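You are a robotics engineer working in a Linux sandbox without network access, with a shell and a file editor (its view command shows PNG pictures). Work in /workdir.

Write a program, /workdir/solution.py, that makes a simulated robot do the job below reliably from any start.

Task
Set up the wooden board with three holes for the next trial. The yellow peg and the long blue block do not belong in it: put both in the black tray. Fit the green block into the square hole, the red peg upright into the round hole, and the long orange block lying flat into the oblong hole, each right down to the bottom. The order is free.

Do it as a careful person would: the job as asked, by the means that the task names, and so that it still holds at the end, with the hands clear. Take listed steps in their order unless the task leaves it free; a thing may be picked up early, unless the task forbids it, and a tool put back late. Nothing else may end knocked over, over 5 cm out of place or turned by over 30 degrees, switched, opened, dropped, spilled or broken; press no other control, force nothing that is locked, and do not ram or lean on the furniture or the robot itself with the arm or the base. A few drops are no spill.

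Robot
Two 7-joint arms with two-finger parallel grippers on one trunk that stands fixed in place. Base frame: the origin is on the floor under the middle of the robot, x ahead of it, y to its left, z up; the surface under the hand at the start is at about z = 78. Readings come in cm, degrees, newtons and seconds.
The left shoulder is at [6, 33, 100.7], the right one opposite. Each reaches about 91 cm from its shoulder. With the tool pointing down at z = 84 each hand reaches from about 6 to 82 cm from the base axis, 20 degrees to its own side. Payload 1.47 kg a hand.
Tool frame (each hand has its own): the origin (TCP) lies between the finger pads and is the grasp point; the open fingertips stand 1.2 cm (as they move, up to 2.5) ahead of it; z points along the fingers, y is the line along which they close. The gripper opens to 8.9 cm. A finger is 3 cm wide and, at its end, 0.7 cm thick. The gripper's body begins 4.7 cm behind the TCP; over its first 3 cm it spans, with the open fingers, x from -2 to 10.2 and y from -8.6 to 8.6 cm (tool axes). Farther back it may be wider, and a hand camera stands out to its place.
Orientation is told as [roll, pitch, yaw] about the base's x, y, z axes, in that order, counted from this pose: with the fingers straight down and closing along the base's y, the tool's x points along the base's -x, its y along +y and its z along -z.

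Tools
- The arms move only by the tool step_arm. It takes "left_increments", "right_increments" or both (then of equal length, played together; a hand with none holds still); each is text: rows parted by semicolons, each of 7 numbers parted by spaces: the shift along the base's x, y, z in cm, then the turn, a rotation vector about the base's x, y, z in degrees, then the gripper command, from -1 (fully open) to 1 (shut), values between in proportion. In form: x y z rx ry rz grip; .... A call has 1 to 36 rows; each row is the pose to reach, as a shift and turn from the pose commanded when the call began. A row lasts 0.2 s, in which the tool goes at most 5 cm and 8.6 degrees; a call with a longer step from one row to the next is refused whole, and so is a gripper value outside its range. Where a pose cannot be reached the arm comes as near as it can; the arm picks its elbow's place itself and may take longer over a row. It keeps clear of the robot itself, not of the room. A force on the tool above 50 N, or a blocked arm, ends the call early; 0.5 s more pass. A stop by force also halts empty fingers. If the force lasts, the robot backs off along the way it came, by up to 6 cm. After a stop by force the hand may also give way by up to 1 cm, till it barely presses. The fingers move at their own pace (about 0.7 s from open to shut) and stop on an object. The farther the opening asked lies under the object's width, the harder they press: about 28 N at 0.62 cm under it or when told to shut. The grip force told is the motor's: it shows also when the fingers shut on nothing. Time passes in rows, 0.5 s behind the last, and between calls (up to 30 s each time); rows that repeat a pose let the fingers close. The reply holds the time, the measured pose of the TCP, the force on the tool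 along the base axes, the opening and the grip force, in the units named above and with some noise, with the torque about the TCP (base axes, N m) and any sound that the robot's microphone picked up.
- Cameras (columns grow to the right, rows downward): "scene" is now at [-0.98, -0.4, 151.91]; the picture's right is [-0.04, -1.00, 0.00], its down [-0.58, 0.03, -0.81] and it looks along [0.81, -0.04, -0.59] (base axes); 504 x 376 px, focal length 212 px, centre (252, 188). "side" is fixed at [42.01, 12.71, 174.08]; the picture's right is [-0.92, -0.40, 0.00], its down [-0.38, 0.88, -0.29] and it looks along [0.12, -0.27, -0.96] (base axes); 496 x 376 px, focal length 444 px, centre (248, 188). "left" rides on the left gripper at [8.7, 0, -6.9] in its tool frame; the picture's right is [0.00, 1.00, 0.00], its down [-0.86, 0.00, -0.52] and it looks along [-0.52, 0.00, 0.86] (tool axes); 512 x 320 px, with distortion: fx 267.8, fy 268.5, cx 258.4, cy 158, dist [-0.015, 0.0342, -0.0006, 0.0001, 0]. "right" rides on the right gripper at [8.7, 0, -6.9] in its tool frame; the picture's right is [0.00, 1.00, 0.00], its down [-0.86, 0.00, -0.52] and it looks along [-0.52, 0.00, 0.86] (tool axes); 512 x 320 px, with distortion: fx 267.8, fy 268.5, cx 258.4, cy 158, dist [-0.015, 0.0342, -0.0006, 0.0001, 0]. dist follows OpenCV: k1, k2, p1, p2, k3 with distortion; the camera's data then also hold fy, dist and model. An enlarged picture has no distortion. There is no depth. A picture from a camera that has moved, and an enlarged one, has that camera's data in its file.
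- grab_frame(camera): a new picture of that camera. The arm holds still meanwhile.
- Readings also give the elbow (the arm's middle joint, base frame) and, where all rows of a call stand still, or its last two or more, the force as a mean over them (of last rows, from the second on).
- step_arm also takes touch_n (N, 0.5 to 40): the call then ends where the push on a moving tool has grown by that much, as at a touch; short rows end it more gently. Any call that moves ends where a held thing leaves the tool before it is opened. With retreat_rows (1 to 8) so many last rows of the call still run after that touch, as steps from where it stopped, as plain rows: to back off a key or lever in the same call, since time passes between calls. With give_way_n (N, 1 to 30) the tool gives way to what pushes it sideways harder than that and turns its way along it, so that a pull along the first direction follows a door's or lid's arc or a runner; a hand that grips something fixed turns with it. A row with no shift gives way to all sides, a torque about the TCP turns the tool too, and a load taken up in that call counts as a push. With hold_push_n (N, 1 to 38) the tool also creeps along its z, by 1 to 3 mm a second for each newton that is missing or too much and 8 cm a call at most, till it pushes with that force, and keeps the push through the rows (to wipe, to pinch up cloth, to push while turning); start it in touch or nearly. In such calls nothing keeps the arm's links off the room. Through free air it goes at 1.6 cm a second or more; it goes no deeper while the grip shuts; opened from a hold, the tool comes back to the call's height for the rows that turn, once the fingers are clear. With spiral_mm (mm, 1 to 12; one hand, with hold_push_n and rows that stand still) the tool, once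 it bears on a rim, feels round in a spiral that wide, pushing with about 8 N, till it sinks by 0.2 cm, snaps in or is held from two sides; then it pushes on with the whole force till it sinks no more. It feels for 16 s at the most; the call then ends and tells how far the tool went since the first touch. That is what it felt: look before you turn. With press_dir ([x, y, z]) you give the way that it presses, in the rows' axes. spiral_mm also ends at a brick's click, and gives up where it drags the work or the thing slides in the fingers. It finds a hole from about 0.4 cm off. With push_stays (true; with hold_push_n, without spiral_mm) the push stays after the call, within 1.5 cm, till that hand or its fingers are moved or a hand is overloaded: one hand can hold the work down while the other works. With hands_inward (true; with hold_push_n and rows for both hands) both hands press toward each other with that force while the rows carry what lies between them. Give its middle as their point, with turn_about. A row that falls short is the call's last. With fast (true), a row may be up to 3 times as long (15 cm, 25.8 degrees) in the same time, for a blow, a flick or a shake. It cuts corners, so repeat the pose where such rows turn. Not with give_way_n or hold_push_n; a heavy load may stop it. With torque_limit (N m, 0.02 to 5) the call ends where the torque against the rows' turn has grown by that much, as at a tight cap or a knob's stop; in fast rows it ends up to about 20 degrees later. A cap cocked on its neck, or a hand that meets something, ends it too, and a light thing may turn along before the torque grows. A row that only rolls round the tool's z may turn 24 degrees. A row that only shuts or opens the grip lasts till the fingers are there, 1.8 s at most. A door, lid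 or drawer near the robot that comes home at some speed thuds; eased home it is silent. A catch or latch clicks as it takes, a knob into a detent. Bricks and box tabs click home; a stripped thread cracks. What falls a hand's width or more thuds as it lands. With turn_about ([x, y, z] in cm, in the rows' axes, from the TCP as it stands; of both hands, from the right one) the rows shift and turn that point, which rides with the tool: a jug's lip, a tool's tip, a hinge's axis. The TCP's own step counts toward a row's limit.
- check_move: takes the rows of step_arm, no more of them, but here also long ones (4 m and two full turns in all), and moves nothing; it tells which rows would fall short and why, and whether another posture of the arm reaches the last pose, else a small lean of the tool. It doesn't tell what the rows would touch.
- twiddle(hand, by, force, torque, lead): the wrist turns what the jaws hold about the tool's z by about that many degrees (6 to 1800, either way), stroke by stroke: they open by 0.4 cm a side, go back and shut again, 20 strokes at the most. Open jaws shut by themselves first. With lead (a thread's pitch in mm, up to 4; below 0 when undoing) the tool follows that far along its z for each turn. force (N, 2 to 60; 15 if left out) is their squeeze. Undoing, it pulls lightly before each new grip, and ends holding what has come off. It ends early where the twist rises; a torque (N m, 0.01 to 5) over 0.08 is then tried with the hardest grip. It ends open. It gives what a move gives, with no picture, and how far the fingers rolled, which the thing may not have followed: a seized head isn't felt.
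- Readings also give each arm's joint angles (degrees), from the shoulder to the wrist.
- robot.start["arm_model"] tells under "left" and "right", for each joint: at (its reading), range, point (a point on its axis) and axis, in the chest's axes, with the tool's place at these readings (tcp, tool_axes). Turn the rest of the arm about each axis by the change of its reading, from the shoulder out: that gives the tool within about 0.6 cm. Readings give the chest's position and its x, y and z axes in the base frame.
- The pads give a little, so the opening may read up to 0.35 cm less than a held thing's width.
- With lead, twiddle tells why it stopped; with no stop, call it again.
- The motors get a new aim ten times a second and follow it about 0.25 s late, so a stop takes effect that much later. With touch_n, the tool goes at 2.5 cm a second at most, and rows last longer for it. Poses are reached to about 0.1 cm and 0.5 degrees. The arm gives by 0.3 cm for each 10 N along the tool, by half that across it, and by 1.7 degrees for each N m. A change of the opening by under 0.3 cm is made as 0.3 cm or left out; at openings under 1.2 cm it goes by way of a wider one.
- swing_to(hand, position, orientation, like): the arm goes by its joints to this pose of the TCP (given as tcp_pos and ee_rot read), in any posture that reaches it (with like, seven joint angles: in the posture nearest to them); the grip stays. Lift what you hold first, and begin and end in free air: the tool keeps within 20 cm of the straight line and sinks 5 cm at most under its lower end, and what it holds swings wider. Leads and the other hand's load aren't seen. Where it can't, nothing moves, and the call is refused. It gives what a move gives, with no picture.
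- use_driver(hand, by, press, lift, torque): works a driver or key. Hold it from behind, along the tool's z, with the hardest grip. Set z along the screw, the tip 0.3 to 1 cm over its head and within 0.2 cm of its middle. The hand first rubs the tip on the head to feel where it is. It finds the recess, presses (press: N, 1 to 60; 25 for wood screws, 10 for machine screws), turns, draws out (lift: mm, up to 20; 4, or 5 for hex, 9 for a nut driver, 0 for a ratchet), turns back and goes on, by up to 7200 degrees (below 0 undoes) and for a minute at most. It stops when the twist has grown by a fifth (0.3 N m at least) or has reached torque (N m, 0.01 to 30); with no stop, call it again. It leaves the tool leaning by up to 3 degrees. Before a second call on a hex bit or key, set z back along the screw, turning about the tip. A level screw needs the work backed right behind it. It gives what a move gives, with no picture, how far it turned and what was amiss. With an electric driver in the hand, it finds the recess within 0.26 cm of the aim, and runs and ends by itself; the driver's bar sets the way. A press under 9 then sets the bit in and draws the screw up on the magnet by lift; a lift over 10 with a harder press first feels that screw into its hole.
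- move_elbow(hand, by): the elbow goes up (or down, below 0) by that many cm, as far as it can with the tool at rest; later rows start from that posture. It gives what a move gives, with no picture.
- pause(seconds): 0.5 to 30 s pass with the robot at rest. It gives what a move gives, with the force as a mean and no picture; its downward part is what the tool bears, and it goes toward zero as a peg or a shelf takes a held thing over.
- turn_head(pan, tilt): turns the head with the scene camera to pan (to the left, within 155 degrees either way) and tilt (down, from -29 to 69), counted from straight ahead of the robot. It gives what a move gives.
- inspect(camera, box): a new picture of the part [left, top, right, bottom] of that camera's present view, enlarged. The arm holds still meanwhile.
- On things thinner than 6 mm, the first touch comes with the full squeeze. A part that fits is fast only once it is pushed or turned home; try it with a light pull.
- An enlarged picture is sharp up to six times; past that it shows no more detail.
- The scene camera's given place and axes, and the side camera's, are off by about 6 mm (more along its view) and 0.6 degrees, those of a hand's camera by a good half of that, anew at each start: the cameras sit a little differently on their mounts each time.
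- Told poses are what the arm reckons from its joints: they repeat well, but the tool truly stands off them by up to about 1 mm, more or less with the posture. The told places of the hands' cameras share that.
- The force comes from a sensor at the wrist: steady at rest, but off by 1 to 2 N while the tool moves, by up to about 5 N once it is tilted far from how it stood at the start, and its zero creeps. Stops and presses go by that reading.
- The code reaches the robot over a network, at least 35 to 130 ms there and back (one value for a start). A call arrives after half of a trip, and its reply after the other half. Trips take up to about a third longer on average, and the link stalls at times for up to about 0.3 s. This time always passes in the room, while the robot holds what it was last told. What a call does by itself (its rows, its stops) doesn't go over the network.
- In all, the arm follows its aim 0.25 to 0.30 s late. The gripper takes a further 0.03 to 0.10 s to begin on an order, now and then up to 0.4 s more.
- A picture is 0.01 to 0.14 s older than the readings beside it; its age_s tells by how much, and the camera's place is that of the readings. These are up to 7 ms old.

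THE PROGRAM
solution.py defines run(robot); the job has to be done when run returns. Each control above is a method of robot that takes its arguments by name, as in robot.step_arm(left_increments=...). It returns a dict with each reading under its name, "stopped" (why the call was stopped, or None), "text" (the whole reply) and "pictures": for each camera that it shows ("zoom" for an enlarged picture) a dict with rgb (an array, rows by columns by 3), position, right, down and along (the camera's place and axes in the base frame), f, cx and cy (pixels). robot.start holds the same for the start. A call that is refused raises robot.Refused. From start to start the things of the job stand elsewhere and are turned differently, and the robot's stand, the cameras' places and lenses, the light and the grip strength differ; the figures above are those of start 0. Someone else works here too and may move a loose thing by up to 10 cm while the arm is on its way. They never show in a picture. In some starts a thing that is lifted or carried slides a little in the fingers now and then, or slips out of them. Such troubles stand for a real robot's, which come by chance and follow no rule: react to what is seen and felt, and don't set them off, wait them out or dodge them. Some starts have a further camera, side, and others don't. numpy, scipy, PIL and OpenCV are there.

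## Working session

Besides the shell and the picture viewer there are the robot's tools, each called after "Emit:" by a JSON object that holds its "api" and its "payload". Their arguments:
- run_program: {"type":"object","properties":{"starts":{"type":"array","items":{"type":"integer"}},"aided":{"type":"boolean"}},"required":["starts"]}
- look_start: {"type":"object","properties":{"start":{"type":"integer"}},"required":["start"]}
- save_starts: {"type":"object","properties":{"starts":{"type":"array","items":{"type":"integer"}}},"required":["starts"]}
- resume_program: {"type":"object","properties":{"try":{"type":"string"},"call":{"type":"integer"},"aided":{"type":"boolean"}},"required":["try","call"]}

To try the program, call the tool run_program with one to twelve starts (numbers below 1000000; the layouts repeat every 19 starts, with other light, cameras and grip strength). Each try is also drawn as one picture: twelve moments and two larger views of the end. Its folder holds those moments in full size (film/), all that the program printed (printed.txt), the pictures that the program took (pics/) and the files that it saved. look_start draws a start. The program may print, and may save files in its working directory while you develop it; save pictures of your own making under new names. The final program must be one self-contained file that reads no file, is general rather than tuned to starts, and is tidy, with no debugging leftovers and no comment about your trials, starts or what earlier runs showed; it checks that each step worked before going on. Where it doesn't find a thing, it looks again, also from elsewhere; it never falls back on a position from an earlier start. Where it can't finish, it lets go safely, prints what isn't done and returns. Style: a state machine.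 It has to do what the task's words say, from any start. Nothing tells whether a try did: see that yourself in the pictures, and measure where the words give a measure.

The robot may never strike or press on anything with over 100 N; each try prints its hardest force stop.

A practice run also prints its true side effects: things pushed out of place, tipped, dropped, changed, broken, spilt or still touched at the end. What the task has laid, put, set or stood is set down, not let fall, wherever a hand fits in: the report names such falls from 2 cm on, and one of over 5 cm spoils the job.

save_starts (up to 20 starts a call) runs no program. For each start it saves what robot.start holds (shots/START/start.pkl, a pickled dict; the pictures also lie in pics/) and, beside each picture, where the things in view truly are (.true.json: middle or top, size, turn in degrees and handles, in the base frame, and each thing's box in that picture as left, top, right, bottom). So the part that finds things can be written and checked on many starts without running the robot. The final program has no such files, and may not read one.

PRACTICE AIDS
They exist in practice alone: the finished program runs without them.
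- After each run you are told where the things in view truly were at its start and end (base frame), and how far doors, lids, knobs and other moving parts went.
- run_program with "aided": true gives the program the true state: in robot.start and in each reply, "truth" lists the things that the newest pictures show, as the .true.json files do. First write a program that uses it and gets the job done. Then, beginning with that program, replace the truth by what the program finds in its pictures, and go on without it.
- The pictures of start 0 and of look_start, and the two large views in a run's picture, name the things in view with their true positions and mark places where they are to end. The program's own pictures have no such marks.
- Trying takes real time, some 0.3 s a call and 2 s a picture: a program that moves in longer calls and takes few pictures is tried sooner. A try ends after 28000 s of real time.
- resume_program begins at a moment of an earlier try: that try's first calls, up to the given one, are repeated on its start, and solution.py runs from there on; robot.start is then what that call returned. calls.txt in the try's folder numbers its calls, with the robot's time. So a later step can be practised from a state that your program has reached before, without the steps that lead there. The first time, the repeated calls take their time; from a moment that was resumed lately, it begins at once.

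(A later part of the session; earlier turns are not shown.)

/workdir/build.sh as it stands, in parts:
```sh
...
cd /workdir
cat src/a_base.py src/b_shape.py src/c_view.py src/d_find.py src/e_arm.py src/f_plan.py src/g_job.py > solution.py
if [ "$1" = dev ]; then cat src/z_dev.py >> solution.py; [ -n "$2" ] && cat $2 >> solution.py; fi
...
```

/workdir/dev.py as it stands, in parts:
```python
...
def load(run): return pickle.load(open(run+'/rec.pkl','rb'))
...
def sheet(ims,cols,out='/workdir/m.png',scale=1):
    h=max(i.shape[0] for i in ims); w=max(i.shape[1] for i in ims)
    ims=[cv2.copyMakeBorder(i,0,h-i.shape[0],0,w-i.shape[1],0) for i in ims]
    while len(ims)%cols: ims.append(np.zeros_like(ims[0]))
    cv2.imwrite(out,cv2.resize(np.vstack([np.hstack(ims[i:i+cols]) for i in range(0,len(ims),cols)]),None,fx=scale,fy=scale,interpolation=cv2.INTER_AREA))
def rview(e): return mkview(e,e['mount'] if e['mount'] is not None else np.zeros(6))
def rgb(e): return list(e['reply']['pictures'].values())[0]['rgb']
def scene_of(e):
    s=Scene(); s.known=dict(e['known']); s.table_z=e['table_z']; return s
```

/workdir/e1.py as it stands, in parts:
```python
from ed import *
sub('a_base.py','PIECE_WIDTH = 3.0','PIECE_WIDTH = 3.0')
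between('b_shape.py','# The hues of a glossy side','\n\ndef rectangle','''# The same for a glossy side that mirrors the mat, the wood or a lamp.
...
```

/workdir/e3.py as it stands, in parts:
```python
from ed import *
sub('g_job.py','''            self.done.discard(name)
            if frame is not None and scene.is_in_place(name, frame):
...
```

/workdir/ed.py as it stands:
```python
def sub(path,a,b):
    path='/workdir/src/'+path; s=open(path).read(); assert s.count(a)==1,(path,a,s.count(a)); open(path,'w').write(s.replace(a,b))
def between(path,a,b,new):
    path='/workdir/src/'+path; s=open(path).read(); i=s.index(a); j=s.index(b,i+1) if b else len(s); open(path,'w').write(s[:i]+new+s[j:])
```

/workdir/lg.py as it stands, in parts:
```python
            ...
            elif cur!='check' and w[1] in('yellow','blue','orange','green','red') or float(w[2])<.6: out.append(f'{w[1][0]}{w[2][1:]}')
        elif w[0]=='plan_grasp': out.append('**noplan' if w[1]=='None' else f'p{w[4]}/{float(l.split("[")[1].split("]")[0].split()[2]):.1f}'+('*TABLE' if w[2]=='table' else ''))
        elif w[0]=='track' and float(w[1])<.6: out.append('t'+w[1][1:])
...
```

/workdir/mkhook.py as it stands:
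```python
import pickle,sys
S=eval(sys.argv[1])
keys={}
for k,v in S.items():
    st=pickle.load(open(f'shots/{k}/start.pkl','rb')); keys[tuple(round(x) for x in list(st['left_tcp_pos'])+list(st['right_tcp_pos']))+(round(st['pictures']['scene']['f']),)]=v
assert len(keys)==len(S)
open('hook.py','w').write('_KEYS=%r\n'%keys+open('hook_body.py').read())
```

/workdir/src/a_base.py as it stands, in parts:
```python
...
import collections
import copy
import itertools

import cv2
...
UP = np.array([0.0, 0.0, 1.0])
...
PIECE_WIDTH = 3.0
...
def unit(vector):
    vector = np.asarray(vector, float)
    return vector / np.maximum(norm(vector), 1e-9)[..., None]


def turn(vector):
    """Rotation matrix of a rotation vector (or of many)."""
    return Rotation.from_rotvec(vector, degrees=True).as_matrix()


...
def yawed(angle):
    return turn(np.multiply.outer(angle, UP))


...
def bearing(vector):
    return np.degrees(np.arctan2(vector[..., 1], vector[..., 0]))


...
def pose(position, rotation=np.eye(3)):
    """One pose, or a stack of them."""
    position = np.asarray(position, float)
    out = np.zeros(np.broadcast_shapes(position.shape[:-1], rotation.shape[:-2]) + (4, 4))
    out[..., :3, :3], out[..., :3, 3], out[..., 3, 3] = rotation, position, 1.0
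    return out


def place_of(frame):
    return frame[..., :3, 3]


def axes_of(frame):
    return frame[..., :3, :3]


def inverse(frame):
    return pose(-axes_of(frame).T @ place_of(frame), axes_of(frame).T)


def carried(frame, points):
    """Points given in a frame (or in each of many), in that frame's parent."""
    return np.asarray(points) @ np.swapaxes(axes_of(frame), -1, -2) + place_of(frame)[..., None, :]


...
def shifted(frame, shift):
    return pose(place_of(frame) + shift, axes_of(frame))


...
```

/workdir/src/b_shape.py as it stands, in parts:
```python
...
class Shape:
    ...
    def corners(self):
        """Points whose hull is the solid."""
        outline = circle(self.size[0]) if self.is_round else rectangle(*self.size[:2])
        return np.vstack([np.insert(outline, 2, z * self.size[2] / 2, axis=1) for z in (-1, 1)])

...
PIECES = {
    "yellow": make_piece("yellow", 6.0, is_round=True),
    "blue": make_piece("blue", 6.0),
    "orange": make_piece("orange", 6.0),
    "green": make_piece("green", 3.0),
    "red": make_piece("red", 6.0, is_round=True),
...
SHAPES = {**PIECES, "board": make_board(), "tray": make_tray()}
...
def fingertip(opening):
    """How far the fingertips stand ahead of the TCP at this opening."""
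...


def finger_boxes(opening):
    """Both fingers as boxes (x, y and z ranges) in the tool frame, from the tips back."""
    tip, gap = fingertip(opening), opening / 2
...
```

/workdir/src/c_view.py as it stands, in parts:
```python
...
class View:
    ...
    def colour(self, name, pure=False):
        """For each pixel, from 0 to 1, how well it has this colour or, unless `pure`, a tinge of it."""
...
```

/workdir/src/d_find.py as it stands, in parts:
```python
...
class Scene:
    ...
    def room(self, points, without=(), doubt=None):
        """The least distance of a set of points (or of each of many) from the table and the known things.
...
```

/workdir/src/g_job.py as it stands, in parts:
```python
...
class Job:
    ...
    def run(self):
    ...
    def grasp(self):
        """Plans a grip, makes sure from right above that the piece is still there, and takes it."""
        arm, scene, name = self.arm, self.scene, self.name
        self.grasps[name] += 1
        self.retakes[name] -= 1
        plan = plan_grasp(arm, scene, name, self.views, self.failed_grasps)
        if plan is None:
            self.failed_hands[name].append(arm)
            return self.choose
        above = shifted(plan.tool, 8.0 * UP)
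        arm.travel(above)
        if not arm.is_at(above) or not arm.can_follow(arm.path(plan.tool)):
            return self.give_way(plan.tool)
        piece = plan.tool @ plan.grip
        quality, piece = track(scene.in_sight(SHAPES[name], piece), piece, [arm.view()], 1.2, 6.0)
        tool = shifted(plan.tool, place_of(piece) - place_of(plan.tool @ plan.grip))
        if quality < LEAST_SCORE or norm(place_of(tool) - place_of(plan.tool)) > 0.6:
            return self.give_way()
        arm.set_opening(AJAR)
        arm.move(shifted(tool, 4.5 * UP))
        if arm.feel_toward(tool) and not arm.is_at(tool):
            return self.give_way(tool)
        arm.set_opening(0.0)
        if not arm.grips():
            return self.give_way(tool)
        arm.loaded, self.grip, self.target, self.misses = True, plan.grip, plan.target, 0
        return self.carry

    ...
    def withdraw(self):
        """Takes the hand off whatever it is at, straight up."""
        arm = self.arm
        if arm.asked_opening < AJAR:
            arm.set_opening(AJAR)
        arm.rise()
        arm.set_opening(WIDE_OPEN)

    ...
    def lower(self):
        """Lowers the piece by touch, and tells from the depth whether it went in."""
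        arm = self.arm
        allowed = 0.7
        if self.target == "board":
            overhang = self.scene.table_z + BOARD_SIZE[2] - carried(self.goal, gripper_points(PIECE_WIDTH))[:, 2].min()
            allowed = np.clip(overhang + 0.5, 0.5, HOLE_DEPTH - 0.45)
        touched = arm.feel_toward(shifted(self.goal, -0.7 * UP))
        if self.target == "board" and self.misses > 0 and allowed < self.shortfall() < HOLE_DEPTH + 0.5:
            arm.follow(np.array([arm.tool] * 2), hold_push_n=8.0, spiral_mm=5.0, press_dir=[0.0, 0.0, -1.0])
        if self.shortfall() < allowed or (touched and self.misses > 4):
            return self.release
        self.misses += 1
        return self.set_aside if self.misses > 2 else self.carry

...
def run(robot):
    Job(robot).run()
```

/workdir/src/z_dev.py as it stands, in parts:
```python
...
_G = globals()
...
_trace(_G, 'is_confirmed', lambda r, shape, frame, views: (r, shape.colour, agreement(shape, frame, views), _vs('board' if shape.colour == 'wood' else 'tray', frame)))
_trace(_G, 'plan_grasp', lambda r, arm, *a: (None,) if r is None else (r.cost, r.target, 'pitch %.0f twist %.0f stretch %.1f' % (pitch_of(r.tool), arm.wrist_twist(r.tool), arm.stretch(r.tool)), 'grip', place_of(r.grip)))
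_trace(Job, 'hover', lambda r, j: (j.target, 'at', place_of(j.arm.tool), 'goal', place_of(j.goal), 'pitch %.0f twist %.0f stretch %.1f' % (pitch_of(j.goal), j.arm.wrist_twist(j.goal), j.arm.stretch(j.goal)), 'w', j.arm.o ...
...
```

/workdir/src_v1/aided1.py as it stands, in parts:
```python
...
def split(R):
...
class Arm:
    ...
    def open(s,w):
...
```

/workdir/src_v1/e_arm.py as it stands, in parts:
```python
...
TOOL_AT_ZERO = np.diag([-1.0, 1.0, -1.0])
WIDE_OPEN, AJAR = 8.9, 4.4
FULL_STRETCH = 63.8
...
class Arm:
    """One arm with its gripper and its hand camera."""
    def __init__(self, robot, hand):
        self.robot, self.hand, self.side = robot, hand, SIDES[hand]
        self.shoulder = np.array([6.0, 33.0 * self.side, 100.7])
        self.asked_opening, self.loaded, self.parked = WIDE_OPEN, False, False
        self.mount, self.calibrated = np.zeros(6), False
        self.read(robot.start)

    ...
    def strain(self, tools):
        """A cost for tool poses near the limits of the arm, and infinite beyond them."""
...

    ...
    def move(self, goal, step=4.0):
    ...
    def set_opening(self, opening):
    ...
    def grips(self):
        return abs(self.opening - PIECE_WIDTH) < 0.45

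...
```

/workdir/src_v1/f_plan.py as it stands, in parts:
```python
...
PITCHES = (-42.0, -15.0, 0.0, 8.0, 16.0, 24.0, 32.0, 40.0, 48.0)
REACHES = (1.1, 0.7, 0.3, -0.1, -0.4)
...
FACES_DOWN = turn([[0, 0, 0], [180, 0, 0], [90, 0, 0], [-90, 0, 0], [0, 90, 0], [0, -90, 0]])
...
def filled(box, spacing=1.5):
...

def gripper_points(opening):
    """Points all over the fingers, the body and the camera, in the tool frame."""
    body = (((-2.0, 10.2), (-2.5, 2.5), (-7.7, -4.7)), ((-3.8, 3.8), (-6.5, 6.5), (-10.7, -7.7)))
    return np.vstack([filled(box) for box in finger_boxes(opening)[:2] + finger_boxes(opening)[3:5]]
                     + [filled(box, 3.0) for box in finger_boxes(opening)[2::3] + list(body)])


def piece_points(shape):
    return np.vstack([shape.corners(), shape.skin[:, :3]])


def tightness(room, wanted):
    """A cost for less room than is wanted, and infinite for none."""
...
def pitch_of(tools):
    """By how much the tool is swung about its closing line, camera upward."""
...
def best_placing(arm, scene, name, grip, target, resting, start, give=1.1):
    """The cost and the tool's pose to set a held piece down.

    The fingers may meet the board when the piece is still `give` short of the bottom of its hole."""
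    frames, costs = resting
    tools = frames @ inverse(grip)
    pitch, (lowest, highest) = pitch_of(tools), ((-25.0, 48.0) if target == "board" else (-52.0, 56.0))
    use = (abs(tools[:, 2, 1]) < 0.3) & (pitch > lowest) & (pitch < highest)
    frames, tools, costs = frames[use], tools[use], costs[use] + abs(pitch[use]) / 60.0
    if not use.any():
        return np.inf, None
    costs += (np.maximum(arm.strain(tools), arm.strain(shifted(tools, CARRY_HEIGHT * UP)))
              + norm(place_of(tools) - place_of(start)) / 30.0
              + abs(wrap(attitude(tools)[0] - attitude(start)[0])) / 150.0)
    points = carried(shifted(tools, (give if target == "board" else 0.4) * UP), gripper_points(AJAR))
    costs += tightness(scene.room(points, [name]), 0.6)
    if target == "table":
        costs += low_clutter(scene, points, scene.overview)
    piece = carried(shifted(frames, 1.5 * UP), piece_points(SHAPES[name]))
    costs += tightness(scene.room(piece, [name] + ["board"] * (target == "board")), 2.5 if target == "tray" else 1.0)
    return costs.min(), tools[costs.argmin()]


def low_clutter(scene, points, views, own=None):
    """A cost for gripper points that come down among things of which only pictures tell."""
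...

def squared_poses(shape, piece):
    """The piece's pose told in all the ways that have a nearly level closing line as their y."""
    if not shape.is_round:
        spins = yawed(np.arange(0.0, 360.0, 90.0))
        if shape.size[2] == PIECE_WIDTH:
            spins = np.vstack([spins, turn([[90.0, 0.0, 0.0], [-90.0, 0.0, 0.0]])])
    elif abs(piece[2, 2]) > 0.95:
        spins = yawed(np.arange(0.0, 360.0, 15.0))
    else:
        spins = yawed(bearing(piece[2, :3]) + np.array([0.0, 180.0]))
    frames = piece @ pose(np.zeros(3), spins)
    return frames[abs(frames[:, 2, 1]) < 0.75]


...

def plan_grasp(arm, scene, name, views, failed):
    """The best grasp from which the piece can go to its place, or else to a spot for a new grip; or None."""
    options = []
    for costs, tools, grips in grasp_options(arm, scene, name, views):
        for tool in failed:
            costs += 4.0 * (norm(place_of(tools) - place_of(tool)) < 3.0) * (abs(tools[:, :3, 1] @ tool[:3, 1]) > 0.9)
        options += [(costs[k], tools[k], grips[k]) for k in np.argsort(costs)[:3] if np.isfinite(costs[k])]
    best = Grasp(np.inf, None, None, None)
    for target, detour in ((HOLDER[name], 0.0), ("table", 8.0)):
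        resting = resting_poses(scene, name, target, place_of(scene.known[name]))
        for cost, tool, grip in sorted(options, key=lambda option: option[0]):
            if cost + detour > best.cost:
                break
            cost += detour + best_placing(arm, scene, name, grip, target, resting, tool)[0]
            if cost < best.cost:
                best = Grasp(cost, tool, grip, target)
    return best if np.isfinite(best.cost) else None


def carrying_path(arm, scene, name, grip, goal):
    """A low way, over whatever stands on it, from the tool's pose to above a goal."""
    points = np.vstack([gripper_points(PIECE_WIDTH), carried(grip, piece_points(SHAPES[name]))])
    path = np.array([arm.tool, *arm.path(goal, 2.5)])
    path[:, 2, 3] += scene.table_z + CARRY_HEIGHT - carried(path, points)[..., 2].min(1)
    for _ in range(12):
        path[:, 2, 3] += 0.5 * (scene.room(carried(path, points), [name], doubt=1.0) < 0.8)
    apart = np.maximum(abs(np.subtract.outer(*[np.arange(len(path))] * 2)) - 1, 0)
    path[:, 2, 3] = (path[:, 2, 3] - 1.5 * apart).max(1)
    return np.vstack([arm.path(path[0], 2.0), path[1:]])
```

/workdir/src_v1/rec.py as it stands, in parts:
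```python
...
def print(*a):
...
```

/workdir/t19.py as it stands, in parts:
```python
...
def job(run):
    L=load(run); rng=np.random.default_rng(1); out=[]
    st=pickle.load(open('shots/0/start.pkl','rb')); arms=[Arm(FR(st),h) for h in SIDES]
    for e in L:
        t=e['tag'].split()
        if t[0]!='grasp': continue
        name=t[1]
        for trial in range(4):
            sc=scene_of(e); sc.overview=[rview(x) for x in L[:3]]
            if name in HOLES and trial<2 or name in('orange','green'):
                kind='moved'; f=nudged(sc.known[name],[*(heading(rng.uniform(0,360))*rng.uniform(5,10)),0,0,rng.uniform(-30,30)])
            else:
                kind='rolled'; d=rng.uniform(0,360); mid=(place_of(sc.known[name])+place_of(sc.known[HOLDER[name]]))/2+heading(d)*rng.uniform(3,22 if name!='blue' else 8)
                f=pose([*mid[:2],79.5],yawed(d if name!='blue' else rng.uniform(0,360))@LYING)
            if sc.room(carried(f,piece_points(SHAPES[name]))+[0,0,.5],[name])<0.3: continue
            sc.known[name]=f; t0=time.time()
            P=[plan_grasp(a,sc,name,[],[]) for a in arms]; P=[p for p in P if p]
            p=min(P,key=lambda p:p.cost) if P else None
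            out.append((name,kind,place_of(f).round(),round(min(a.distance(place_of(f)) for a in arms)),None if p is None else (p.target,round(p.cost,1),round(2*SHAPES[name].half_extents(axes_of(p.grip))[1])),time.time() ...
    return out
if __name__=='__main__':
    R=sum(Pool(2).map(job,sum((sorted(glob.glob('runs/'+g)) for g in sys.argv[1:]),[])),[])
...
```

```bash
cd /workdir && cat > e4.py <<'E'
from ed import *
sub('e_arm.py','WIDE_OPEN, AJAR = 8.9, 4.4','WIDE_OPEN, SPARE = 8.9, 1.4')
sub('e_arm.py','''        self.asked_opening, self.loaded, self.parked = WIDE_OPEN, False, False
''','''        self.asked_opening, self.width, self.loaded, self.parked = WIDE_OPEN, PIECE_WIDTH, False, False
''')
sub('e_arm.py','abs(self.opening - PIECE_WIDTH) < 0.45','abs(self.opening - self.width) < 0.45')
between('f_plan.py','def gripper_points','\n\ndef piece_points','''@functools.lru_cache
def gripper_points(width, spare=0.0):
    """Points all over fingers, body and camera, in the tool frame, for a grip this wide with room to spare."""
    boxes = finger_boxes(width + spare)
    fingers = [filled(box) for box in boxes[:2] + boxes[3:5]] + [filled(box, 3.0) for box in boxes[2::3]]
    body = (((-2.0, 10.2), (-2.5, 2.5), (-7.7, -4.7)), ((-3.8, 3.8), (-6.5, 6.5), (-10.7, -7.7)))
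    return np.vstack([np.vstack(fingers) + (fingertip(width) - fingertip(width + spare)) * UP]
                     + [filled(box, 3.0) for box in body])


def span(name, grip):
    """The width of a piece between the pads."""
    return PIECES[name].size[abs(grip[1, :3]).argmax()] if abs(grip[1, 2]) > 0.9 else PIECE_WIDTH
''')
sub('f_plan.py','''    return PIECES[name].size[abs(grip[1, :3]).argmax()] if abs(grip[1, 2]) > 0.9 else PIECE_WIDTH
''','''    return SHAPES[name].size[2] if abs(grip[1, 2]) > 0.9 else PIECE_WIDTH
''')
sub('a_base.py','import copy\n','import copy\nimport functools\n')
sub('f_plan.py','''* UP), gripper_points(AJAR))
    costs += tightness''','''* UP), gripper_points(span(name, grip), SPARE))
    costs += tightness''')
between('f_plan.py','def squared_poses','\n\ndef plan_grasp','''def ways_to_hold(shape, piece):
    """Yields the piece's equivalent poses, their closing lines, and where along its length to pinch."""
    is_long, upright = shape.size[2] > PIECE_WIDTH, abs(piece[2, 2]) > 0.7
    if not shape.is_round:
        spins = yawed(np.arange(0.0, 360.0, 90.0))
    elif abs(piece[2, 2]) > 0.95:
        spins = yawed(np.arange(0.0, 360.0, 15.0))
    else:
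        spins = yawed(bearing(piece[2, :3]) + np.array([0.0, 180.0]))
    frames = piece @ pose(np.zeros(3), spins)
    frames = frames[abs(frames[:, 2, 1]) < 0.75]
    for offset in [0.0] if not is_long else [1.4 * np.sign(piece[2, 2])] if upright else [-1.4, 0.0, 1.4]:
        yield frames, frames[:, :3, 1], offset
    if abs(piece[2, 2]) < 0.75:
        frames = frames[0] @ pose(np.zeros(3), FACES_DOWN[:2])
        yield frames, frames[:, :3, 2], 0.0


def grasp_options(arm, scene, name, views):
    """Yields, for each kind of grip, its costs, tool poses and grips along all closing lines."""
    shape, piece = SHAPES[name], scene.known[name]
    own, lying = carried(piece, shape.corners()), abs(piece[2, 2]) <= 0.7
    for (frames, closing, offset), pitch, reach in itertools.product(ways_to_hold(shape, piece), PITCHES, REACHES):
        level = unit(np.cross(UP, closing))
        rotations = turn(closing * pitch) @ np.stack([level, closing, np.cross(level, closing)], -1)
        width = span(name, rotations[0].T @ axes_of(frames[0]))
        tools = pose(place_of(piece) + offset * piece[:3, 2] + (reach - fingertip(width)) * rotations[..., 2], rotations)
        overlap = reach * np.cos(np.radians(pitch)) + 1.5 * abs(np.sin(np.radians(pitch)))
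        if shape.is_round and lying and overlap < 0.6:
            continue
        points = carried(tools, gripper_points(width, SPARE))
        costs = (np.maximum(arm.strain(tools), arm.strain(shifted(tools, 8.0 * UP)))
                 + tightness(scene.room(points, [name]), 0.6)
                 + low_clutter(scene, points + (0.3 - reach) * rotations[:, None, :, 2], views, own)
                 + abs(pitch) / 30.0 + 0.6 * (REACHES[0] - reach) + 4.0 * max(0.3 - overlap, 0.0)
                 + 0.7 * abs(offset) * lying + 3.0 * abs(closing[:, 2]) + (width - PIECE_WIDTH))
        yield costs, tools, np.array([inverse(tool) @ frame for tool, frame in zip(tools, frames)])
''')
sub('f_plan.py','np.vstack([gripper_points(PIECE_WIDTH), carried(grip','np.vstack([gripper_points(arm.width), carried(grip')
sub('g_job.py','''        arm.set_opening(AJAR)
        arm.move(shifted(tool, 4.5 * UP))''','''        arm.width = span(name, plan.grip)
        arm.set_opening(arm.width + SPARE)
        arm.move(shifted(tool, 4.5 * UP))''')
sub('g_job.py','''        if arm.asked_opening < AJAR:
            arm.set_opening(AJAR)
''','''        arm.set_opening(max(arm.asked_opening, arm.width + SPARE))
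''')
sub('g_job.py','gripper_points(PIECE_WIDTH))','gripper_points(arm.width))')
E
python e4.py; grep -n AJAR src/*.py | grep -v aided1
cat > t20.py <<'E'
from dev import *
from multiprocessing import Pool
class FR:
    def __init__(s,st): s.start=st
def job(run):
    L=load(run); out=[run[5:]]
    st=pickle.load(open('shots/0/start.pkl','rb'))
    for k,e in enumerate(L):
        t=e['tag'].split()
        if t[0]=='grasp' or (run.endswith('009_start1') and k==47):
            name=t[1]; sc=scene_of(e); sc.overview=[rview(x) for x in L[:3]]; a=Arm(FR(st),e['args']['camera'])
            p=plan_grasp(a,sc,name,[rview(L[k-2]),rview(L[k-1])],[])
            out.append(name[0]+('None' if p is None else f" p{pitch_of(p.tool):.0f}/{p.grip[2,3]:.1f} w{span(name,p.grip):.0f} c{p.cost:.1f}"+('T' if p.target=='table' else '')))
    return ' | '.join(out)
if __name__=='__main__':
    for r in Pool(2).map(job,sum((sorted(glob.glob('runs/'+g)) for g in sys.argv[1:]),[])): print(r)
E
time python t20.py '007*' '009*' '008_start[26]'
```

```text
007_start11 | y p0/2.8 w3 c1.2 | b p0/2.8 w3 c1.9 | o p0/2.2 w3 c1.6 | g p0/2.2 w3 c3.1 | r p0/2.8 w3 c1.0
007_start15 | y p0/2.8 w3 c1.1 | b p16/2.7 w3 c2.4 | o p0/2.2 w3 c1.8 | g p0/2.2 w3 c3.1 | r p0/2.8 w3 c1.1
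007_start16 | y p8/2.8 w3 c1.7 | b p8/2.8 w3 c2.2 | o p0/2.2 w3 c2.3 | g p0/2.2 w3 c4.9 | r p0/2.8 w3 c1.1
007_start17 | y p0/2.8 w3 c1.1 | b p16/2.7 w3 c2.5 | o p0/2.2 w3 c3.4 | g p0/2.2 w3 c3.4 | r p0/2.8 w3 c0.8
007_start26 | y p8/2.8 w3 c1.6 | b p0/2.8 w3 c1.3 | o p0/2.2 w3 c2.0 | g p0/2.2 w3 c4.8 | r p8/2.8 w3 c1.2
007_start29 | y p8/2.8 w3 c1.8 | b p24/2.7 w3 c2.7 | o p0/2.2 w3 c2.2 | g p16/2.6 w3 c3.7 | r p8/2.8 w3 c1.5
007_start37 | y p8/2.8 w3 c1.4 | b p8/2.8 w3 c1.7 | o p0/2.2 w3 c1.6 | g p32/2.9 w3 c5.2 | r p16/2.7 w3 c1.9
007_start5 | y p0/2.8 w3 c1.1 | b p0/2.8 w3 c1.8 | o p0/2.2 w3 c3.1 | g p16/2.6 w3 c4.1 | r p0/2.8 w3 c0.9
007_start6 | y p0/2.8 w3 c1.1 | b p8/2.8 w3 c2.0 | o p0/2.2 w3 c1.7 | g p0/2.2 w3 c2.8 | r p8/2.8 w3 c1.4
007_start9 | y p0/2.8 w3 c1.1 | b p8/2.8 w3 c2.0 | o p0/1.8 w6 c4.6 | g p0/2.2 w3 c2.9 | r p8/2.8 w3 c1.5
009_start1 | y p0/2.8 w3 c1.1 | y p0/2.8 w3 c1.6 | b p0/2.8 w3 c1.9 | b p0/2.8 w3 c1.8 | o p0/2.2 w3 c3.8 | o p-15/2.5 w6 c8.5 | g p0/2.2 w3 c2.9 | g p-15/2.9 w3 c5.0 | r p0/2.8 w3 c1.0 | r p16/2.7 w3 c1.1
009_start12 | y p0/2.8 w3 c1.3 | y p0/2.8 w3 c1.2 | b p0/2.8 w3 c1.4 | b p0/2.8 w3 c1.7 | o p0/2.2 w3 c2.3 | o p0/2.2 w3 c1.7 | g p0/2.2 w3 c3.5 | g p0/2.2 w3 c1.2 | r p16/2.7 w3 c1.8 | r p0/2.8 w3 c0.7
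009_start13 | y p0/2.8 w3 c1.2 | b p0/2.8 w3 c1.7 | o p0/2.2 w3 c2.7 | o p0/2.2 w3 c1.9 | g p16/2.6 w3 c3.7 | r p0/2.8 w3 c1.1 | r p0/2.8 w3 c0.7
009_start14 | y p0/2.8 w3 c1.8 | b p16/2.7 w3 c3.0 | o p0/2.2 w3 c2.9 | g p0/2.2 w3 c3.2 | r p0/2.8 w3 c1.3
009_start5 | y p0/2.8 w3 c1.0 | y p-15/2.2 w3 c9.2 | b p0/2.8 w3 c1.9 | b p0/3.2 w3 c1.7 | o p0/2.2 w3 c3.1 | o p0/2.2 w3 c1.3 | g p16/2.6 w3 c4.1 | g p32/2.9 w3 c8.3 | r p0/2.8 w3 c0.9 | r p-15/1.4 w3 c2.1
009_start9 | y p0/2.8 w3 c1.1 | y p0/2.8 w3 c1.0 | b p8/2.8 w3 c2.0 | b p8/2.8 w3 c1.7 | o p0/1.8 w6 c4.6 | o p0/2.2 w3 c1.4 | g p0/2.2 w3 c2.7 | g p0/2.2 w3 c1.2 | r p8/2.8 w3 c1.5 | r p16/3.1 w3 c1.7
008_start2 | y p0/2.8 w3 c1.3 | y p0/2.8 w3 c1.3 | b p8/2.8 w3 c2.3 | b p0/1.8 w3 c3.9 | o p0/2.2 w3 c1.7 | o p0/2.2 w3 c1.7 | g p0/2.2 w3 c3.9 | g p0/2.2 w3 c5.2 | r p0/2.8 w3 c0.9 | r p-42/2.9 w3 c5.1
008_start6 | y p0/2.8 w3 c1.1 | y p0/1.8 w3 c2.3 | b p8/2.8 w3 c2.1 | b p0/1.8 w3 c3.0 | b p0/1.8 w3 c3.2 | b p-15/2.2 w3 c3.7 | o p0/2.2 w3 c1.7 | g p0/2.2 w3 c2.8 | r p8/2.8 w3 c1.4 | r p48/2.9 w3 c11.8T | r p0/2.8 w3 c0.7
real	0m42.024s
user	1m8.424s
sys	0m0.690s
```

```bash
cd /workdir && cat >> hook_body.py <<'E'
    ways = ways_to_hold
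    def ways2(shape, piece):
        w = list(ways(shape, piece))
        return w[-1:] if abs(piece[2, 2]) < 0.3 and shape.colour[0] in sc.get('endwise', '') and job.grasps[shape.colour] <= 2 else w
    _G['ways_to_hold'] = ways2
E
sed -i "s/'grip', place_of(r.grip)))/'grip', place_of(r.grip), 'W%.0f' % span(a[1], r.grip)))/" src/z_dev.py
sed -i "s/+('\*TABLE' if w\[2\]=='table' else '')/+('*TABLE' if w[2]=='table' else '')+('*END' if w[-1]=='W6' else '')/" lg.py
python mkhook.py "{1:{'rim1':'o'},9:{},6:{'topple':'ybr','endwise':'ybr'},16:{'topple':'ogr','endwise':'o'},10:{'drop25':'ybogr'},7:{'topple':'ybogr'}}" && ./build.sh dev hook.py
```

```text
1693 solution.py
```

Emit:
{"api": "run_program", "payload": {"starts": [1,9,6,16,10,7], "aided": true}}

```text
start 1: the program ran to its end; ended at 348 s after 212 calls; force stops 0; side effects: none; picture: runs/010_start1/film.png
truly, at the start (base frame, cm): round peg middle [50.0, 13.3, 81.8], turned 180.0 degrees; tray top [67.5, 17.6, 78.4], turned 20.0 degrees; long blue block middle [50.0, 1.2, 81.8], turned 180.0 degrees; green block middle [65.4, -37.4, 79.5], turned 42.0 degrees; square hole top [50.0, 13.3, 78.8], turned 180.0 degrees; round peg middle [69.9, 30.1, 81.0], turned -108.0 degrees; round hole top [50.0, 8.0, 78.8], turned 180.0 degrees; long orange block middle [56.5, -12.6, 79.5], turned 35.0 degrees; oblong hole top [50.0, 1.2, 78.8], turned 180.0 degrees; fitting board middle [50.0, 6.5, 79.3], turned 180.0 degrees; block scale tare button middle [49.9, 46.5, 79.9], slid to -0.0 (shut 0.0, open 0.2); sorting tray middle [67.5, 17.6, 79.6], turned 20.0 degrees; long red block middle [60.2, -23.9, 79.5], turned 180.0 degrees; long red block middle [60.2, -33.9, 79.5],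 turned -179.0 degrees
truly, at the end (base frame, cm): round peg middle [64.0, 17.3, 81.4], turned -175.0 degrees; tray top [67.5, 17.6, 78.4], turned 20.0 degrees; long blue block middle [71.3, 17.8, 81.4], turned -175.0 degrees; green block middle [50.0, 13.4, 80.3], turned 90.0 degrees; square hole top [50.0, 13.3, 78.8], turned 179.0 degrees; round peg middle [49.9, 8.0, 81.8], turned -109.0 degrees; round hole top [49.9, 8.0, 78.8], turned 179.0 degrees; long orange block middle [49.7, 1.4, 80.3], turned -1.0 degrees; oblong hole top [49.9, 1.2, 78.8], turned 179.0 degrees; scale power button middle [49.9, 57.5, 80.1], slid to -0.0 (shut 0.0, open 0.2); block scale tare button middle [49.9, 46.5, 79.9], slid to -0.0 (shut 0.0, open 0.2); block scale middle [58.5, 52.0, 78.9], turned -90.0 degrees; long red block middle [60.2, -33.9, 79.5], turned -179.0 degrees
truly, parts that move: block scale tare button slides from 0 (shut) to 2 (open) mm: -0 at the start, -0 to -0 on the way, -0 at the end; scale power button slides from 0 (shut) to 2 (open) mm: -0 at the start, -0 to -0 on the way, -0 at the end; timer reset button slides from 0 (shut) to 3 (open) mm: -0 at the start, -0 to -0 on the way, -0 at the end; timer stop button slides from 0 (shut) to 3 (open) mm: -0 at the start, -0 to -0 on the way, -0 at the end; timer start button slides from 0 (shut) to 3 (open) mm: -0 at the start, -0 to -0 on the way, -0 at the end; block box lid turns from 0 (shut) to 104 (open) degrees: -0 at the start, -0 to -0 on the way, -0 at the end
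All five pieces are in place.

start 9: the program ran to its end; ended at 329 s after 185 calls; force stops 0; side effects: none; picture: runs/010_start9/film.png
truly, at the start (base frame, cm): round peg middle [50.0, 2.7, 81.8], turned -180.0 degrees; tray top [66.1, 4.2, 78.4], turned -65.0 degrees; long blue block middle [50.0, -9.4, 81.8], turned -180.0 degrees; green block middle [65.5, -40.9, 79.5], turned -160.0 degrees; square hole top [50.0, 2.7, 78.8], turned -180.0 degrees; round peg middle [73.3, 17.6, 81.0], turned 57.0 degrees; round hole top [50.0, -2.6, 78.8], turned -180.0 degrees; long orange block middle [63.6, -21.2, 79.5], turned 148.0 degrees; oblong hole top [50.0, -9.4, 78.8], turned -180.0 degrees; fitting board middle [50.0, -4.1, 79.3], turned -180.0 degrees; block scale tare button middle [49.9, 36.5, 79.9], slid to -0.0 (shut 0.0, open 0.2); sorting tray middle [66.1, 4.2, 79.6], turned -65.0 degrees; block scale middle [58.5, 42.0, 78.9], turned -90.0 degrees; scale power button middle [49.9, 47.5, 80.1], slid to -0.0 (shut 0.0, open 0.2); long red block middle [60.2, -34.5, 79.5], turned -180.0 degrees
truly, at the end (base frame, cm): round peg middle [63.6, 7.2, 81.4], turned 174.0 degrees; tray top [66.1, 4.2, 78.4], turned -65.0 degrees; long blue block middle [66.8, 0.5, 81.4], turned 175.0 degrees; green block middle [50.1, 2.8, 80.3], turned 180.0 degrees; square hole top [50.0, 2.7, 78.8], turned 180.0 degrees; round peg middle [50.1, -2.6, 81.8], turned 57.0 degrees; round hole top [50.0, -2.6, 78.8], turned 180.0 degrees; long orange block middle [49.8, -9.4, 80.3], turned 180.0 degrees; oblong hole top [50.0, -9.4, 78.8], turned 180.0 degrees; scale power button middle [49.9, 47.5, 80.1], slid to -0.0 (shut 0.0, open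 0.2); block scale tare button middle [49.9, 36.5, 79.9], slid to -0.0 (shut 0.0, open 0.2); long red block middle [60.2, -44.5, 79.5], turned -179.0 degrees; block scale middle [58.5, 42.0, 78.9], turned -90.0 degrees; orange block middle [70.0, -53.7, 79.5], turned -179.0 degrees; long red block middle [60.2, -34.5, 79.5], turned -180.0 degrees
truly, parts that move: block scale tare button slides from 0 (shut) to 2 (open) mm: -0 at the start, -0 to -0 on the way, -0 at the end; scale power button slides from 0 (shut) to 2 (open) mm: -0 at the start, -0 to -0 on the way, -0 at the end; timer reset button slides from 0 (shut) to 3 (open) mm: -0 at the start, -0 to -0 on the way, -0 at the end; timer stop button slides from 0 (shut) to 3 (open) mm: -0 at the start, -0 to -0 on the way, -0 at the end; block box lid turns from 0 (shut) to 104 (open) degrees: -0 at the start, -0 to -0 on the way, -0 at the end; timer start button slides from 0 (shut) to 3 (open) mm: -0 at the start, -0 to -0 on the way, -0 at the end
All five pieces are in place.

start 6: the program ran to its end; ended at 540 s after 345 calls; force stops 0; side effects: none; picture: runs/010_start6/film.png
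truly, at the start (base frame, cm): round peg middle [50.0, 10.4, 81.8], turned 180.0 degrees; tray top [65.3, 1.1, 78.4], turned -7.0 degrees; long blue block middle [50.0, -1.7, 81.8], turned 180.0 degrees; green block middle [68.1, -40.6, 79.5], turned -70.0 degrees; square hole top [50.0, 10.4, 78.8], turned 180.0 degrees; round peg middle [75.5, 20.1, 81.0], turned -117.0 degrees; round hole top [50.0, 5.1, 78.8], turned 180.0 degrees; long orange block middle [52.1, -20.4, 79.5], turned 158.0 degrees; oblong hole top [50.0, -1.7, 78.8], turned 180.0 degrees; long red block middle [60.2, -26.8, 79.5], turned 180.0 degrees; long red block middle [60.2, -36.8, 79.5], turned -179.0 degrees; fitting board middle [50.0, 3.6, 79.3], turned 180.0 degrees; purple block middle [70.2, -26.3, 79.5], turned 178.0 degrees; sorting tray middle [65.3, 1.1, 79.6], turned -7.0 degrees
truly, at the end (base frame, cm): round peg middle [62.4, 1.4, 79.9], turned 157.0 degrees; tray top [66.1, 0.9, 78.4], turned -7.0 degrees; long blue block middle [69.1, 0.5, 79.9], turned -175.0 degrees; green block middle [49.8, 10.5, 80.3], turned -90.0 degrees; square hole top [50.0, 10.4, 78.8], turned 180.0 degrees; round peg middle [50.0, 5.1, 81.8], turned 102.0 degrees; round hole top [50.0, 5.1, 78.8], turned 180.0 degrees; long orange block middle [49.9, -1.7, 80.3], turned -179.0 degrees; oblong hole top [50.0, -1.7, 78.8], turned 180.0 degrees; scale power button middle [49.9, 57.5, 80.1], slid to -0.0 (shut 0.0, open 0.2); block scale tare button middle [49.9, 46.5, 79.9], slid to -0.0 (shut 0.0, open 0.2); block scale middle [58.5, 52.0, 78.9], turned -90.0 degrees; long red block middle [60.2, -36.8, 79.5], turned -179.0 degrees; orange block middle [70.0, -46.0, 79.5], turned -179.0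 degrees
truly, parts that move: scale power button slides from 0 (shut) to 2 (open) mm: -0 at the start, -0 to -0 on the way, -0 at the end; block scale tare button slides from 0 (shut) to 2 (open) mm: -0 at the start, -0 to -0 on the way, -0 at the end; timer reset button slides from 0 (shut) to 3 (open) mm: -0 at the start, -0 to -0 on the way, -0 at the end; timer stop button slides from 0 (shut) to 3 (open) mm: -0 at the start, -0 to -0 on the way, -0 at the end; timer start button slides from 0 (shut) to 3 (open) mm: -0 at the start, -0 to -0 on the way, -0 at the end; block box lid turns from 0 (shut) to 104 (open) degrees: -0 at the start, -0 to -0 on the way, -0 at the end
All five pieces are in place.

start 16: the program ran to its end; ended at 421 s after 270 calls; force stops 0; side effects: none; picture: runs/010_start16/film.png
truly, at the start (base frame, cm): round peg middle [50.0, 7.7, 81.8], turned 180.0 degrees; tray top [69.3, -1.8, 78.4], turned 51.0 degrees; long blue block middle [50.0, -4.4, 81.8], turned 180.0 degrees; green block middle [71.4, -43.9, 79.5], turned 117.0 degrees; square hole top [50.0, 7.7, 78.8], turned 180.0 degrees; round peg middle [71.7, 16.7, 81.0], turned 60.0 degrees; round hole top [50.0, 2.4, 78.8], turned 180.0 degrees; long orange block middle [57.9, -18.7, 79.5], turned -63.0 degrees; oblong hole top [50.0, -4.4, 78.8], turned 180.0 degrees; long red block middle [60.2, -29.5, 79.5], turned 180.0 degrees; fitting board middle [50.0, 0.9, 79.3], turned 180.0 degrees; long red block middle [60.2, -39.5, 79.5], turned -179.0 degrees; purple block middle [70.2, -29.0, 79.5], turned 178.0 degrees; block scale tare button middle [49.9, 41.5, 79.9], slid to -0.0 (shut 0.0, open 0.2); sorting tray middle [69.3,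 -1.8, 79.6], turned 51.0 degrees
truly, at the end (base frame, cm): round peg middle [66.4, -3.9, 81.4], turned -175.0 degrees; tray top [69.3, -1.8, 78.4], turned 51.0 degrees; long blue block middle [70.9, 1.6, 81.4], turned 156.0 degrees; green block middle [50.0, 7.8, 80.3], turned 8.0 degrees; square hole top [50.0, 7.7, 78.8], turned 180.0 degrees; round peg middle [50.0, 2.3, 81.8], turned 59.0 degrees; round hole top [50.0, 2.4, 78.8], turned 180.0 degrees; long orange block middle [50.1, -4.3, 80.3], turned 0.0 degrees; oblong hole top [50.0, -4.4, 78.8], turned 180.0 degrees; scale power button middle [49.9, 52.5, 80.1], slid to -0.0 (shut 0.0, open 0.2); block scale tare button middle [49.9, 41.5, 79.9], slid to -0.0 (shut 0.0, open 0.2); block scale middle [58.5, 47.0, 78.9], turned -90.0 degrees; long red block middle [60.2, -39.5, 79.5], turned -179.0 degrees; orange block middle [70.0, -48.7, 79.5], turned -179.0 degrees
truly, parts that move: block scale tare button slides from 0 (shut) to 2 (open) mm: -0 at the start, -0 to -0 on the way, -0 at the end; scale power button slides from 0 (shut) to 2 (open) mm: -0 at the start, -0 to -0 on the way, -0 at the end; timer reset button slides from 0 (shut) to 3 (open) mm: -0 at the start, -0 to -0 on the way, -0 at the end; timer stop button slides from 0 (shut) to 3 (open) mm: -0 at the start, -0 to -0 on the way, -0 at the end; timer start button slides from 0 (shut) to 3 (open) mm: -0 at the start, -0 to -0 on the way, -0 at the end; block box lid turns from 0 (shut) to 104 (open) degrees: -0 at the start, -0 to -0 on the way, -0 at the end
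All five pieces are in place.

start 10: the program ran to its end; ended at 518 s after 337 calls; force stops 0; side effects: none; picture: runs/010_start10/film.png
truly, at the start (base frame, cm): round peg middle [55.0, -4.3, 81.8], turned 180.0 degrees; tray top [74.9, -3.7, 78.4], turned 146.0 degrees; long blue block middle [55.0, -16.4, 81.8], turned 180.0 degrees; green block middle [77.6, -48.4, 79.5], turned 26.0 degrees; square hole top [55.0, -4.3, 78.8], turned 180.0 degrees; round peg middle [72.2, 16.0, 81.0], turned 25.0 degrees; round hole top [55.0, -9.6, 78.8], turned 180.0 degrees; long orange block middle [58.4, -25.6, 79.5], turned -136.0 degrees; oblong hole top [55.0, -16.4, 78.8], turned 180.0 degrees; fitting board middle [55.0, -11.1, 79.3], turned 180.0 degrees; sorting tray middle [74.9, -3.7, 79.6], turned 146.0 degrees; long red block middle [65.2, -41.5, 79.5], turned 180.0 degrees; block scale tare button middle [54.9, 36.5, 79.9], slid to -0.0 (shut 0.0, open 0.2); long red block middle [65.2, -51.5, 79.5], turned -179.0 degrees; purple block middle [75.2, -41.0, 79.5], turned 178.0 degrees
truly, at the end (base frame, cm): round peg middle [71.5, -2.6, 81.4], turned 180.0 degrees; tray top [74.9, -3.7, 78.4], turned 146.0 degrees; long blue block middle [77.4, -6.5, 79.9], turned -111.0 degrees; green block middle [55.0, -4.5, 80.3], turned -59.0 degrees; square hole top [55.0, -4.3, 78.8], turned 180.0 degrees; round peg middle [55.0, -9.6, 81.8], turned 15.0 degrees; round hole top [55.0, -9.6, 78.8], turned 180.0 degrees; long orange block middle [55.0, -16.5, 80.3], turned 121.0 degrees; oblong hole top [55.0, -16.4, 78.8], turned 180.0 degrees; long red block middle [65.2, -51.5, 79.5], turned -179.0 degrees; block scale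 tare button middle [54.9, 36.5, 79.9], slid to -0.0 (shut 0.0, open 0.2); block scale middle [63.5, 42.0, 78.9], turned -90.0 degrees; long red block middle [65.1, -41.5, 79.5], turned 180.0 degrees
truly, parts that move: block scale tare button slides from 0 (shut) to 2 (open) mm: -0 at the start, -0 to -0 on the way, -0 at the end; scale power button slides from 0 (shut) to 2 (open) mm: -0 at the start, -0 to -0 on the way, -0 at the end; block box lid turns from 0 (shut) to 104 (open) degrees: -0 at the start, -0 to -0 on the way, -0 at the end; turntable platter turns from 0 (shut) to 360 (open) degrees: 0 at the start, 0 to 0 on the way, 0 at the end; timer stop button slides from 0 (shut) to 3 (open) mm: -0 at the start, -0 to -0 on the way, -0 at the end; timer start button slides from 0 (shut) to 3 (open) mm: -0 at the start, -0 to -0 on the way, -0 at the end; timer reset button slides from 0 (shut) to 3 (open) mm: -0 at the start, -0 to -0 on the way, -0 at the end
All five pieces are in place.

start 7: the program ran to its end; ended at 515 s after 337 calls; force stops 0; side effects: none; picture: runs/010_start7/film.png
truly, at the start (base frame, cm): round peg middle [53.6, 11.8, 81.8], turned 180.0 degrees; tray top [68.2, -4.6, 78.4], turned -105.0 degrees; long blue block middle [53.6, -0.3, 81.8], turned 180.0 degrees; green block middle [69.1, -27.1, 79.5], turned -6.0 degrees; square hole top [53.6, 11.8, 78.8], turned 180.0 degrees; round peg middle [73.1, 17.4, 81.0], turned -128.0 degrees; round hole top [53.6, 6.5, 78.8], turned 180.0 degrees; long orange block middle [55.2, -23.1, 79.5], turned 164.0 degrees; oblong hole top [53.6, -0.3, 78.8], turned 180.0 degrees; fitting board middle [53.6, 5.0, 79.3], turned 180.0 degrees; long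 red block middle [63.8, -25.4, 79.5], turned 180.0 degrees; long red block middle [63.8, -35.4, 79.5], turned -179.0 degrees; sorting tray middle [68.2, -4.6, 79.6], turned -105.0 degrees; block scale tare button middle [49.9, 41.5, 79.9], slid to -0.0 (shut 0.0, open 0.2); purple block middle [73.8, -24.9, 79.5], turned 178.0 degrees; block scale middle [58.5, 47.0, 78.9], turned -90.0 degrees
truly, at the end (base frame, cm): round peg middle [69.3, -1.2, 79.9], turned -90.0 degrees; tray top [68.5, -4.7, 78.4], turned -104.0 degrees; long blue block middle [67.6, -8.1, 79.9], turned 64.0 degrees; green block middle [53.5, 11.6, 80.3], turned 0.0 degrees; square hole top [53.6, 11.8, 78.8], turned 180.0 degrees; round peg middle [53.6, 6.5, 81.8], turned -143.0 degrees; round hole top [53.6, 6.5, 78.8], turned 180.0 degrees; long orange block middle [53.6, -0.3, 80.3], turned 61.0 degrees; oblong hole top [53.6, -0.3, 78.8], turned 180.0 degrees; block scale tare button middle [49.9, 41.5, 79.9], slid to -0.0 (shut 0.0, open 0.2); block scale middle [58.5, 47.0, 78.9], turned -90.0 degrees
truly, parts that move: block scale tare button slides from 0 (shut) to 2 (open) mm: -0 at the start, -0 to -0 on the way, -0 at the end; scale power button slides from 0 (shut) to 2 (open) mm: -0 at the start, -0 to -0 on the way, -0 at the end; block box lid turns from 0 (shut) to 104 (open) degrees: -0 at the start, -0 to -0 on the way, -0 at the end; timer reset button slides from 0 (shut) to 3 (open) mm: -0 at the start, -0 to -0 on the way, -0 at the end; timer stop button slides from 0 (shut) to 3 (open) mm: -0 at the start, -0 to -0 on the way, -0 at the end; timer start button slides from 0 (shut) to 3 (open) mm: -0 at the start, -0 to -0 on the way, -0 at the end
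All five pieces are in place.
```

```bash
cd /workdir; python lg.py '010*'; cat > t21.py <<'E'
from dev import *
ims=[]
for run in sum((sorted(glob.glob('runs/'+g)) for g in sys.argv[1:]),[]):
    L=load(run)
    for tag in ('check board','check tray'):
        e=[x for x in L if x['tag']==tag][-1]; im=np.ascontiguousarray(rgb(e)[...,::-1]); cv2.putText(im,run[5:],(3,20),0,.7,(255,255,255),2); ims.append(im)
sheet(ims,4,scale=.7)
E
python t21.py '010*'
```

```text
010_start1 **SURVEY@#0 |Yl y.79 p0/2.8 s0.16 |Bl b.85 p0/2.8 s0.05 |Or o.83 p0/2.2 <<rim1 orange>> |Or o.90 p24/2.5*END s0.12 |Gr g.87 p0/2.2 slid(-0.0,0.7,-0) s0.07 |Rl r.73 p0/2.8 s0.00 END 348
010_start10 **SURVEY@#0 |Yr y.84 p8/2.8 <<drop25 yellow>> **EXC Slip **LOST@#45 |Yr y.78 p8/2.8 s0.06 |Br b.72 p24/2.7 <<drop25 blue>> **EXC Slip **LOST@#98 |Br b.66 p16/2.6 s-0.03 |Or o.90 p0/2.2 <<drop25 orange>> **EXC Slip **LOST@#151 |Or o.82 p0/2.2 s0.56 |Gr g.84 p16/2.6 <<drop25 green>> **EXC Slip **LOST@#203 |Gr g.87 |Gr g.87 p0/2.2 s0.48 |Rl r.72 p8/2.8 <<drop25 red>> **EXC Slip **LOST@#271 |Rl r.88 p48/2.9*TABLE h.21 h.17 s-0.04 |Rl r.76 p0/2.8 slid(0.0,0.8,1) s0.06 END 518
010_start16 **SURVEY@#0 |Yl y.77 p8/2.8 s0.05 |Bl b.80 p8/2.8 s0.06 |Or o.69 p0/1.8*END <<topple orange>> **EXC Slip **LOST@#117 |Or o.91 p0/1.8*END s0.66 |Gr g.88 p0/2.2 **give_way failed |Gr g.89 p0/2.2 <<topple green>> **EXC Slip **LOST@#179 |Gr g.74 |Gr g.86 p0/2.2 s0.63 |Rl r.70 p0/2.8 <<topple red>> **EXC Slip **LOST@#233 |Rl r.67 p8/2.8 s-0.05 END 421
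010_start6 **SURVEY@#0 |Yl y.83 p0/2.8 <<topple yellow>> **EXC Slip **LOST@#46 |Yl y.77 |Yl y.83 **noplan |Yr y.80 p8/1.8 slid(0.1,0.1,4) s0.11 |Br b.79 p8/2.8 <<topple blue>> **EXC Slip **LOST@#135 |Br b.44 **noplan |Bl b.65 p-15/2.9 t.58 **give_way moved |Bl b.76 p-15/2.2 s0.05 |Or o.88 p0/2.2 s0.26 |Gr g.88 p0/2.2 s0.71 |Rl r.68 p8/2.8 <<topple red>> **EXC Slip **LOST@#264 |Rl r.76 p0/1.4*TABLE*END **give_way failed |Rl r.83 |Rl r.85 p48/2.9*TABLE h.29 s-0.08 |Rl r.68 p0/2.8 s-0.04 END 540
010_start7 **SURVEY@#0 |Yl y.79 p8/2.8 <<topple yellow>> **EXC Slip **LOST@#46 |Yl y.69 p8/1.8 s0.18 |Br b.77 p0/2.8 <<topple blue>> **EXC Slip **LOST@#117 |Br b.73 p8/2.2 slid(-0.1,0.4,-0) s-0.00 |Or o.87 p0/2.2 <<topple orange>> **EXC Slip **LOST@#177 |Or o.85 |Or o.84 p0/2.2 s0.49 |Gr g.84 p0/2.2 <<topple green>> **EXC Slip **LOST@#231 |Gr g.77 p0/2.2 t.52 s0.60 |Rl r.70 p8/2.8 <<topple red>> **EXC Slip **LOST@#279 |Rl r.79 p48/2.9*TABLE h.49 s0.06 |Rl r.71 p0/2.8 s0.01 END 514
010_start9 **SURVEY@#0 |Yl y.79 p0/2.8 s0.12 |Bl b.83 p8/2.8 s0.02 |Or o.77 p0/1.8*END s0.46 |Gr g.87 p0/2.2 s0.49 |Rl r.68 p8/2.8 s-0.01 END 329
```

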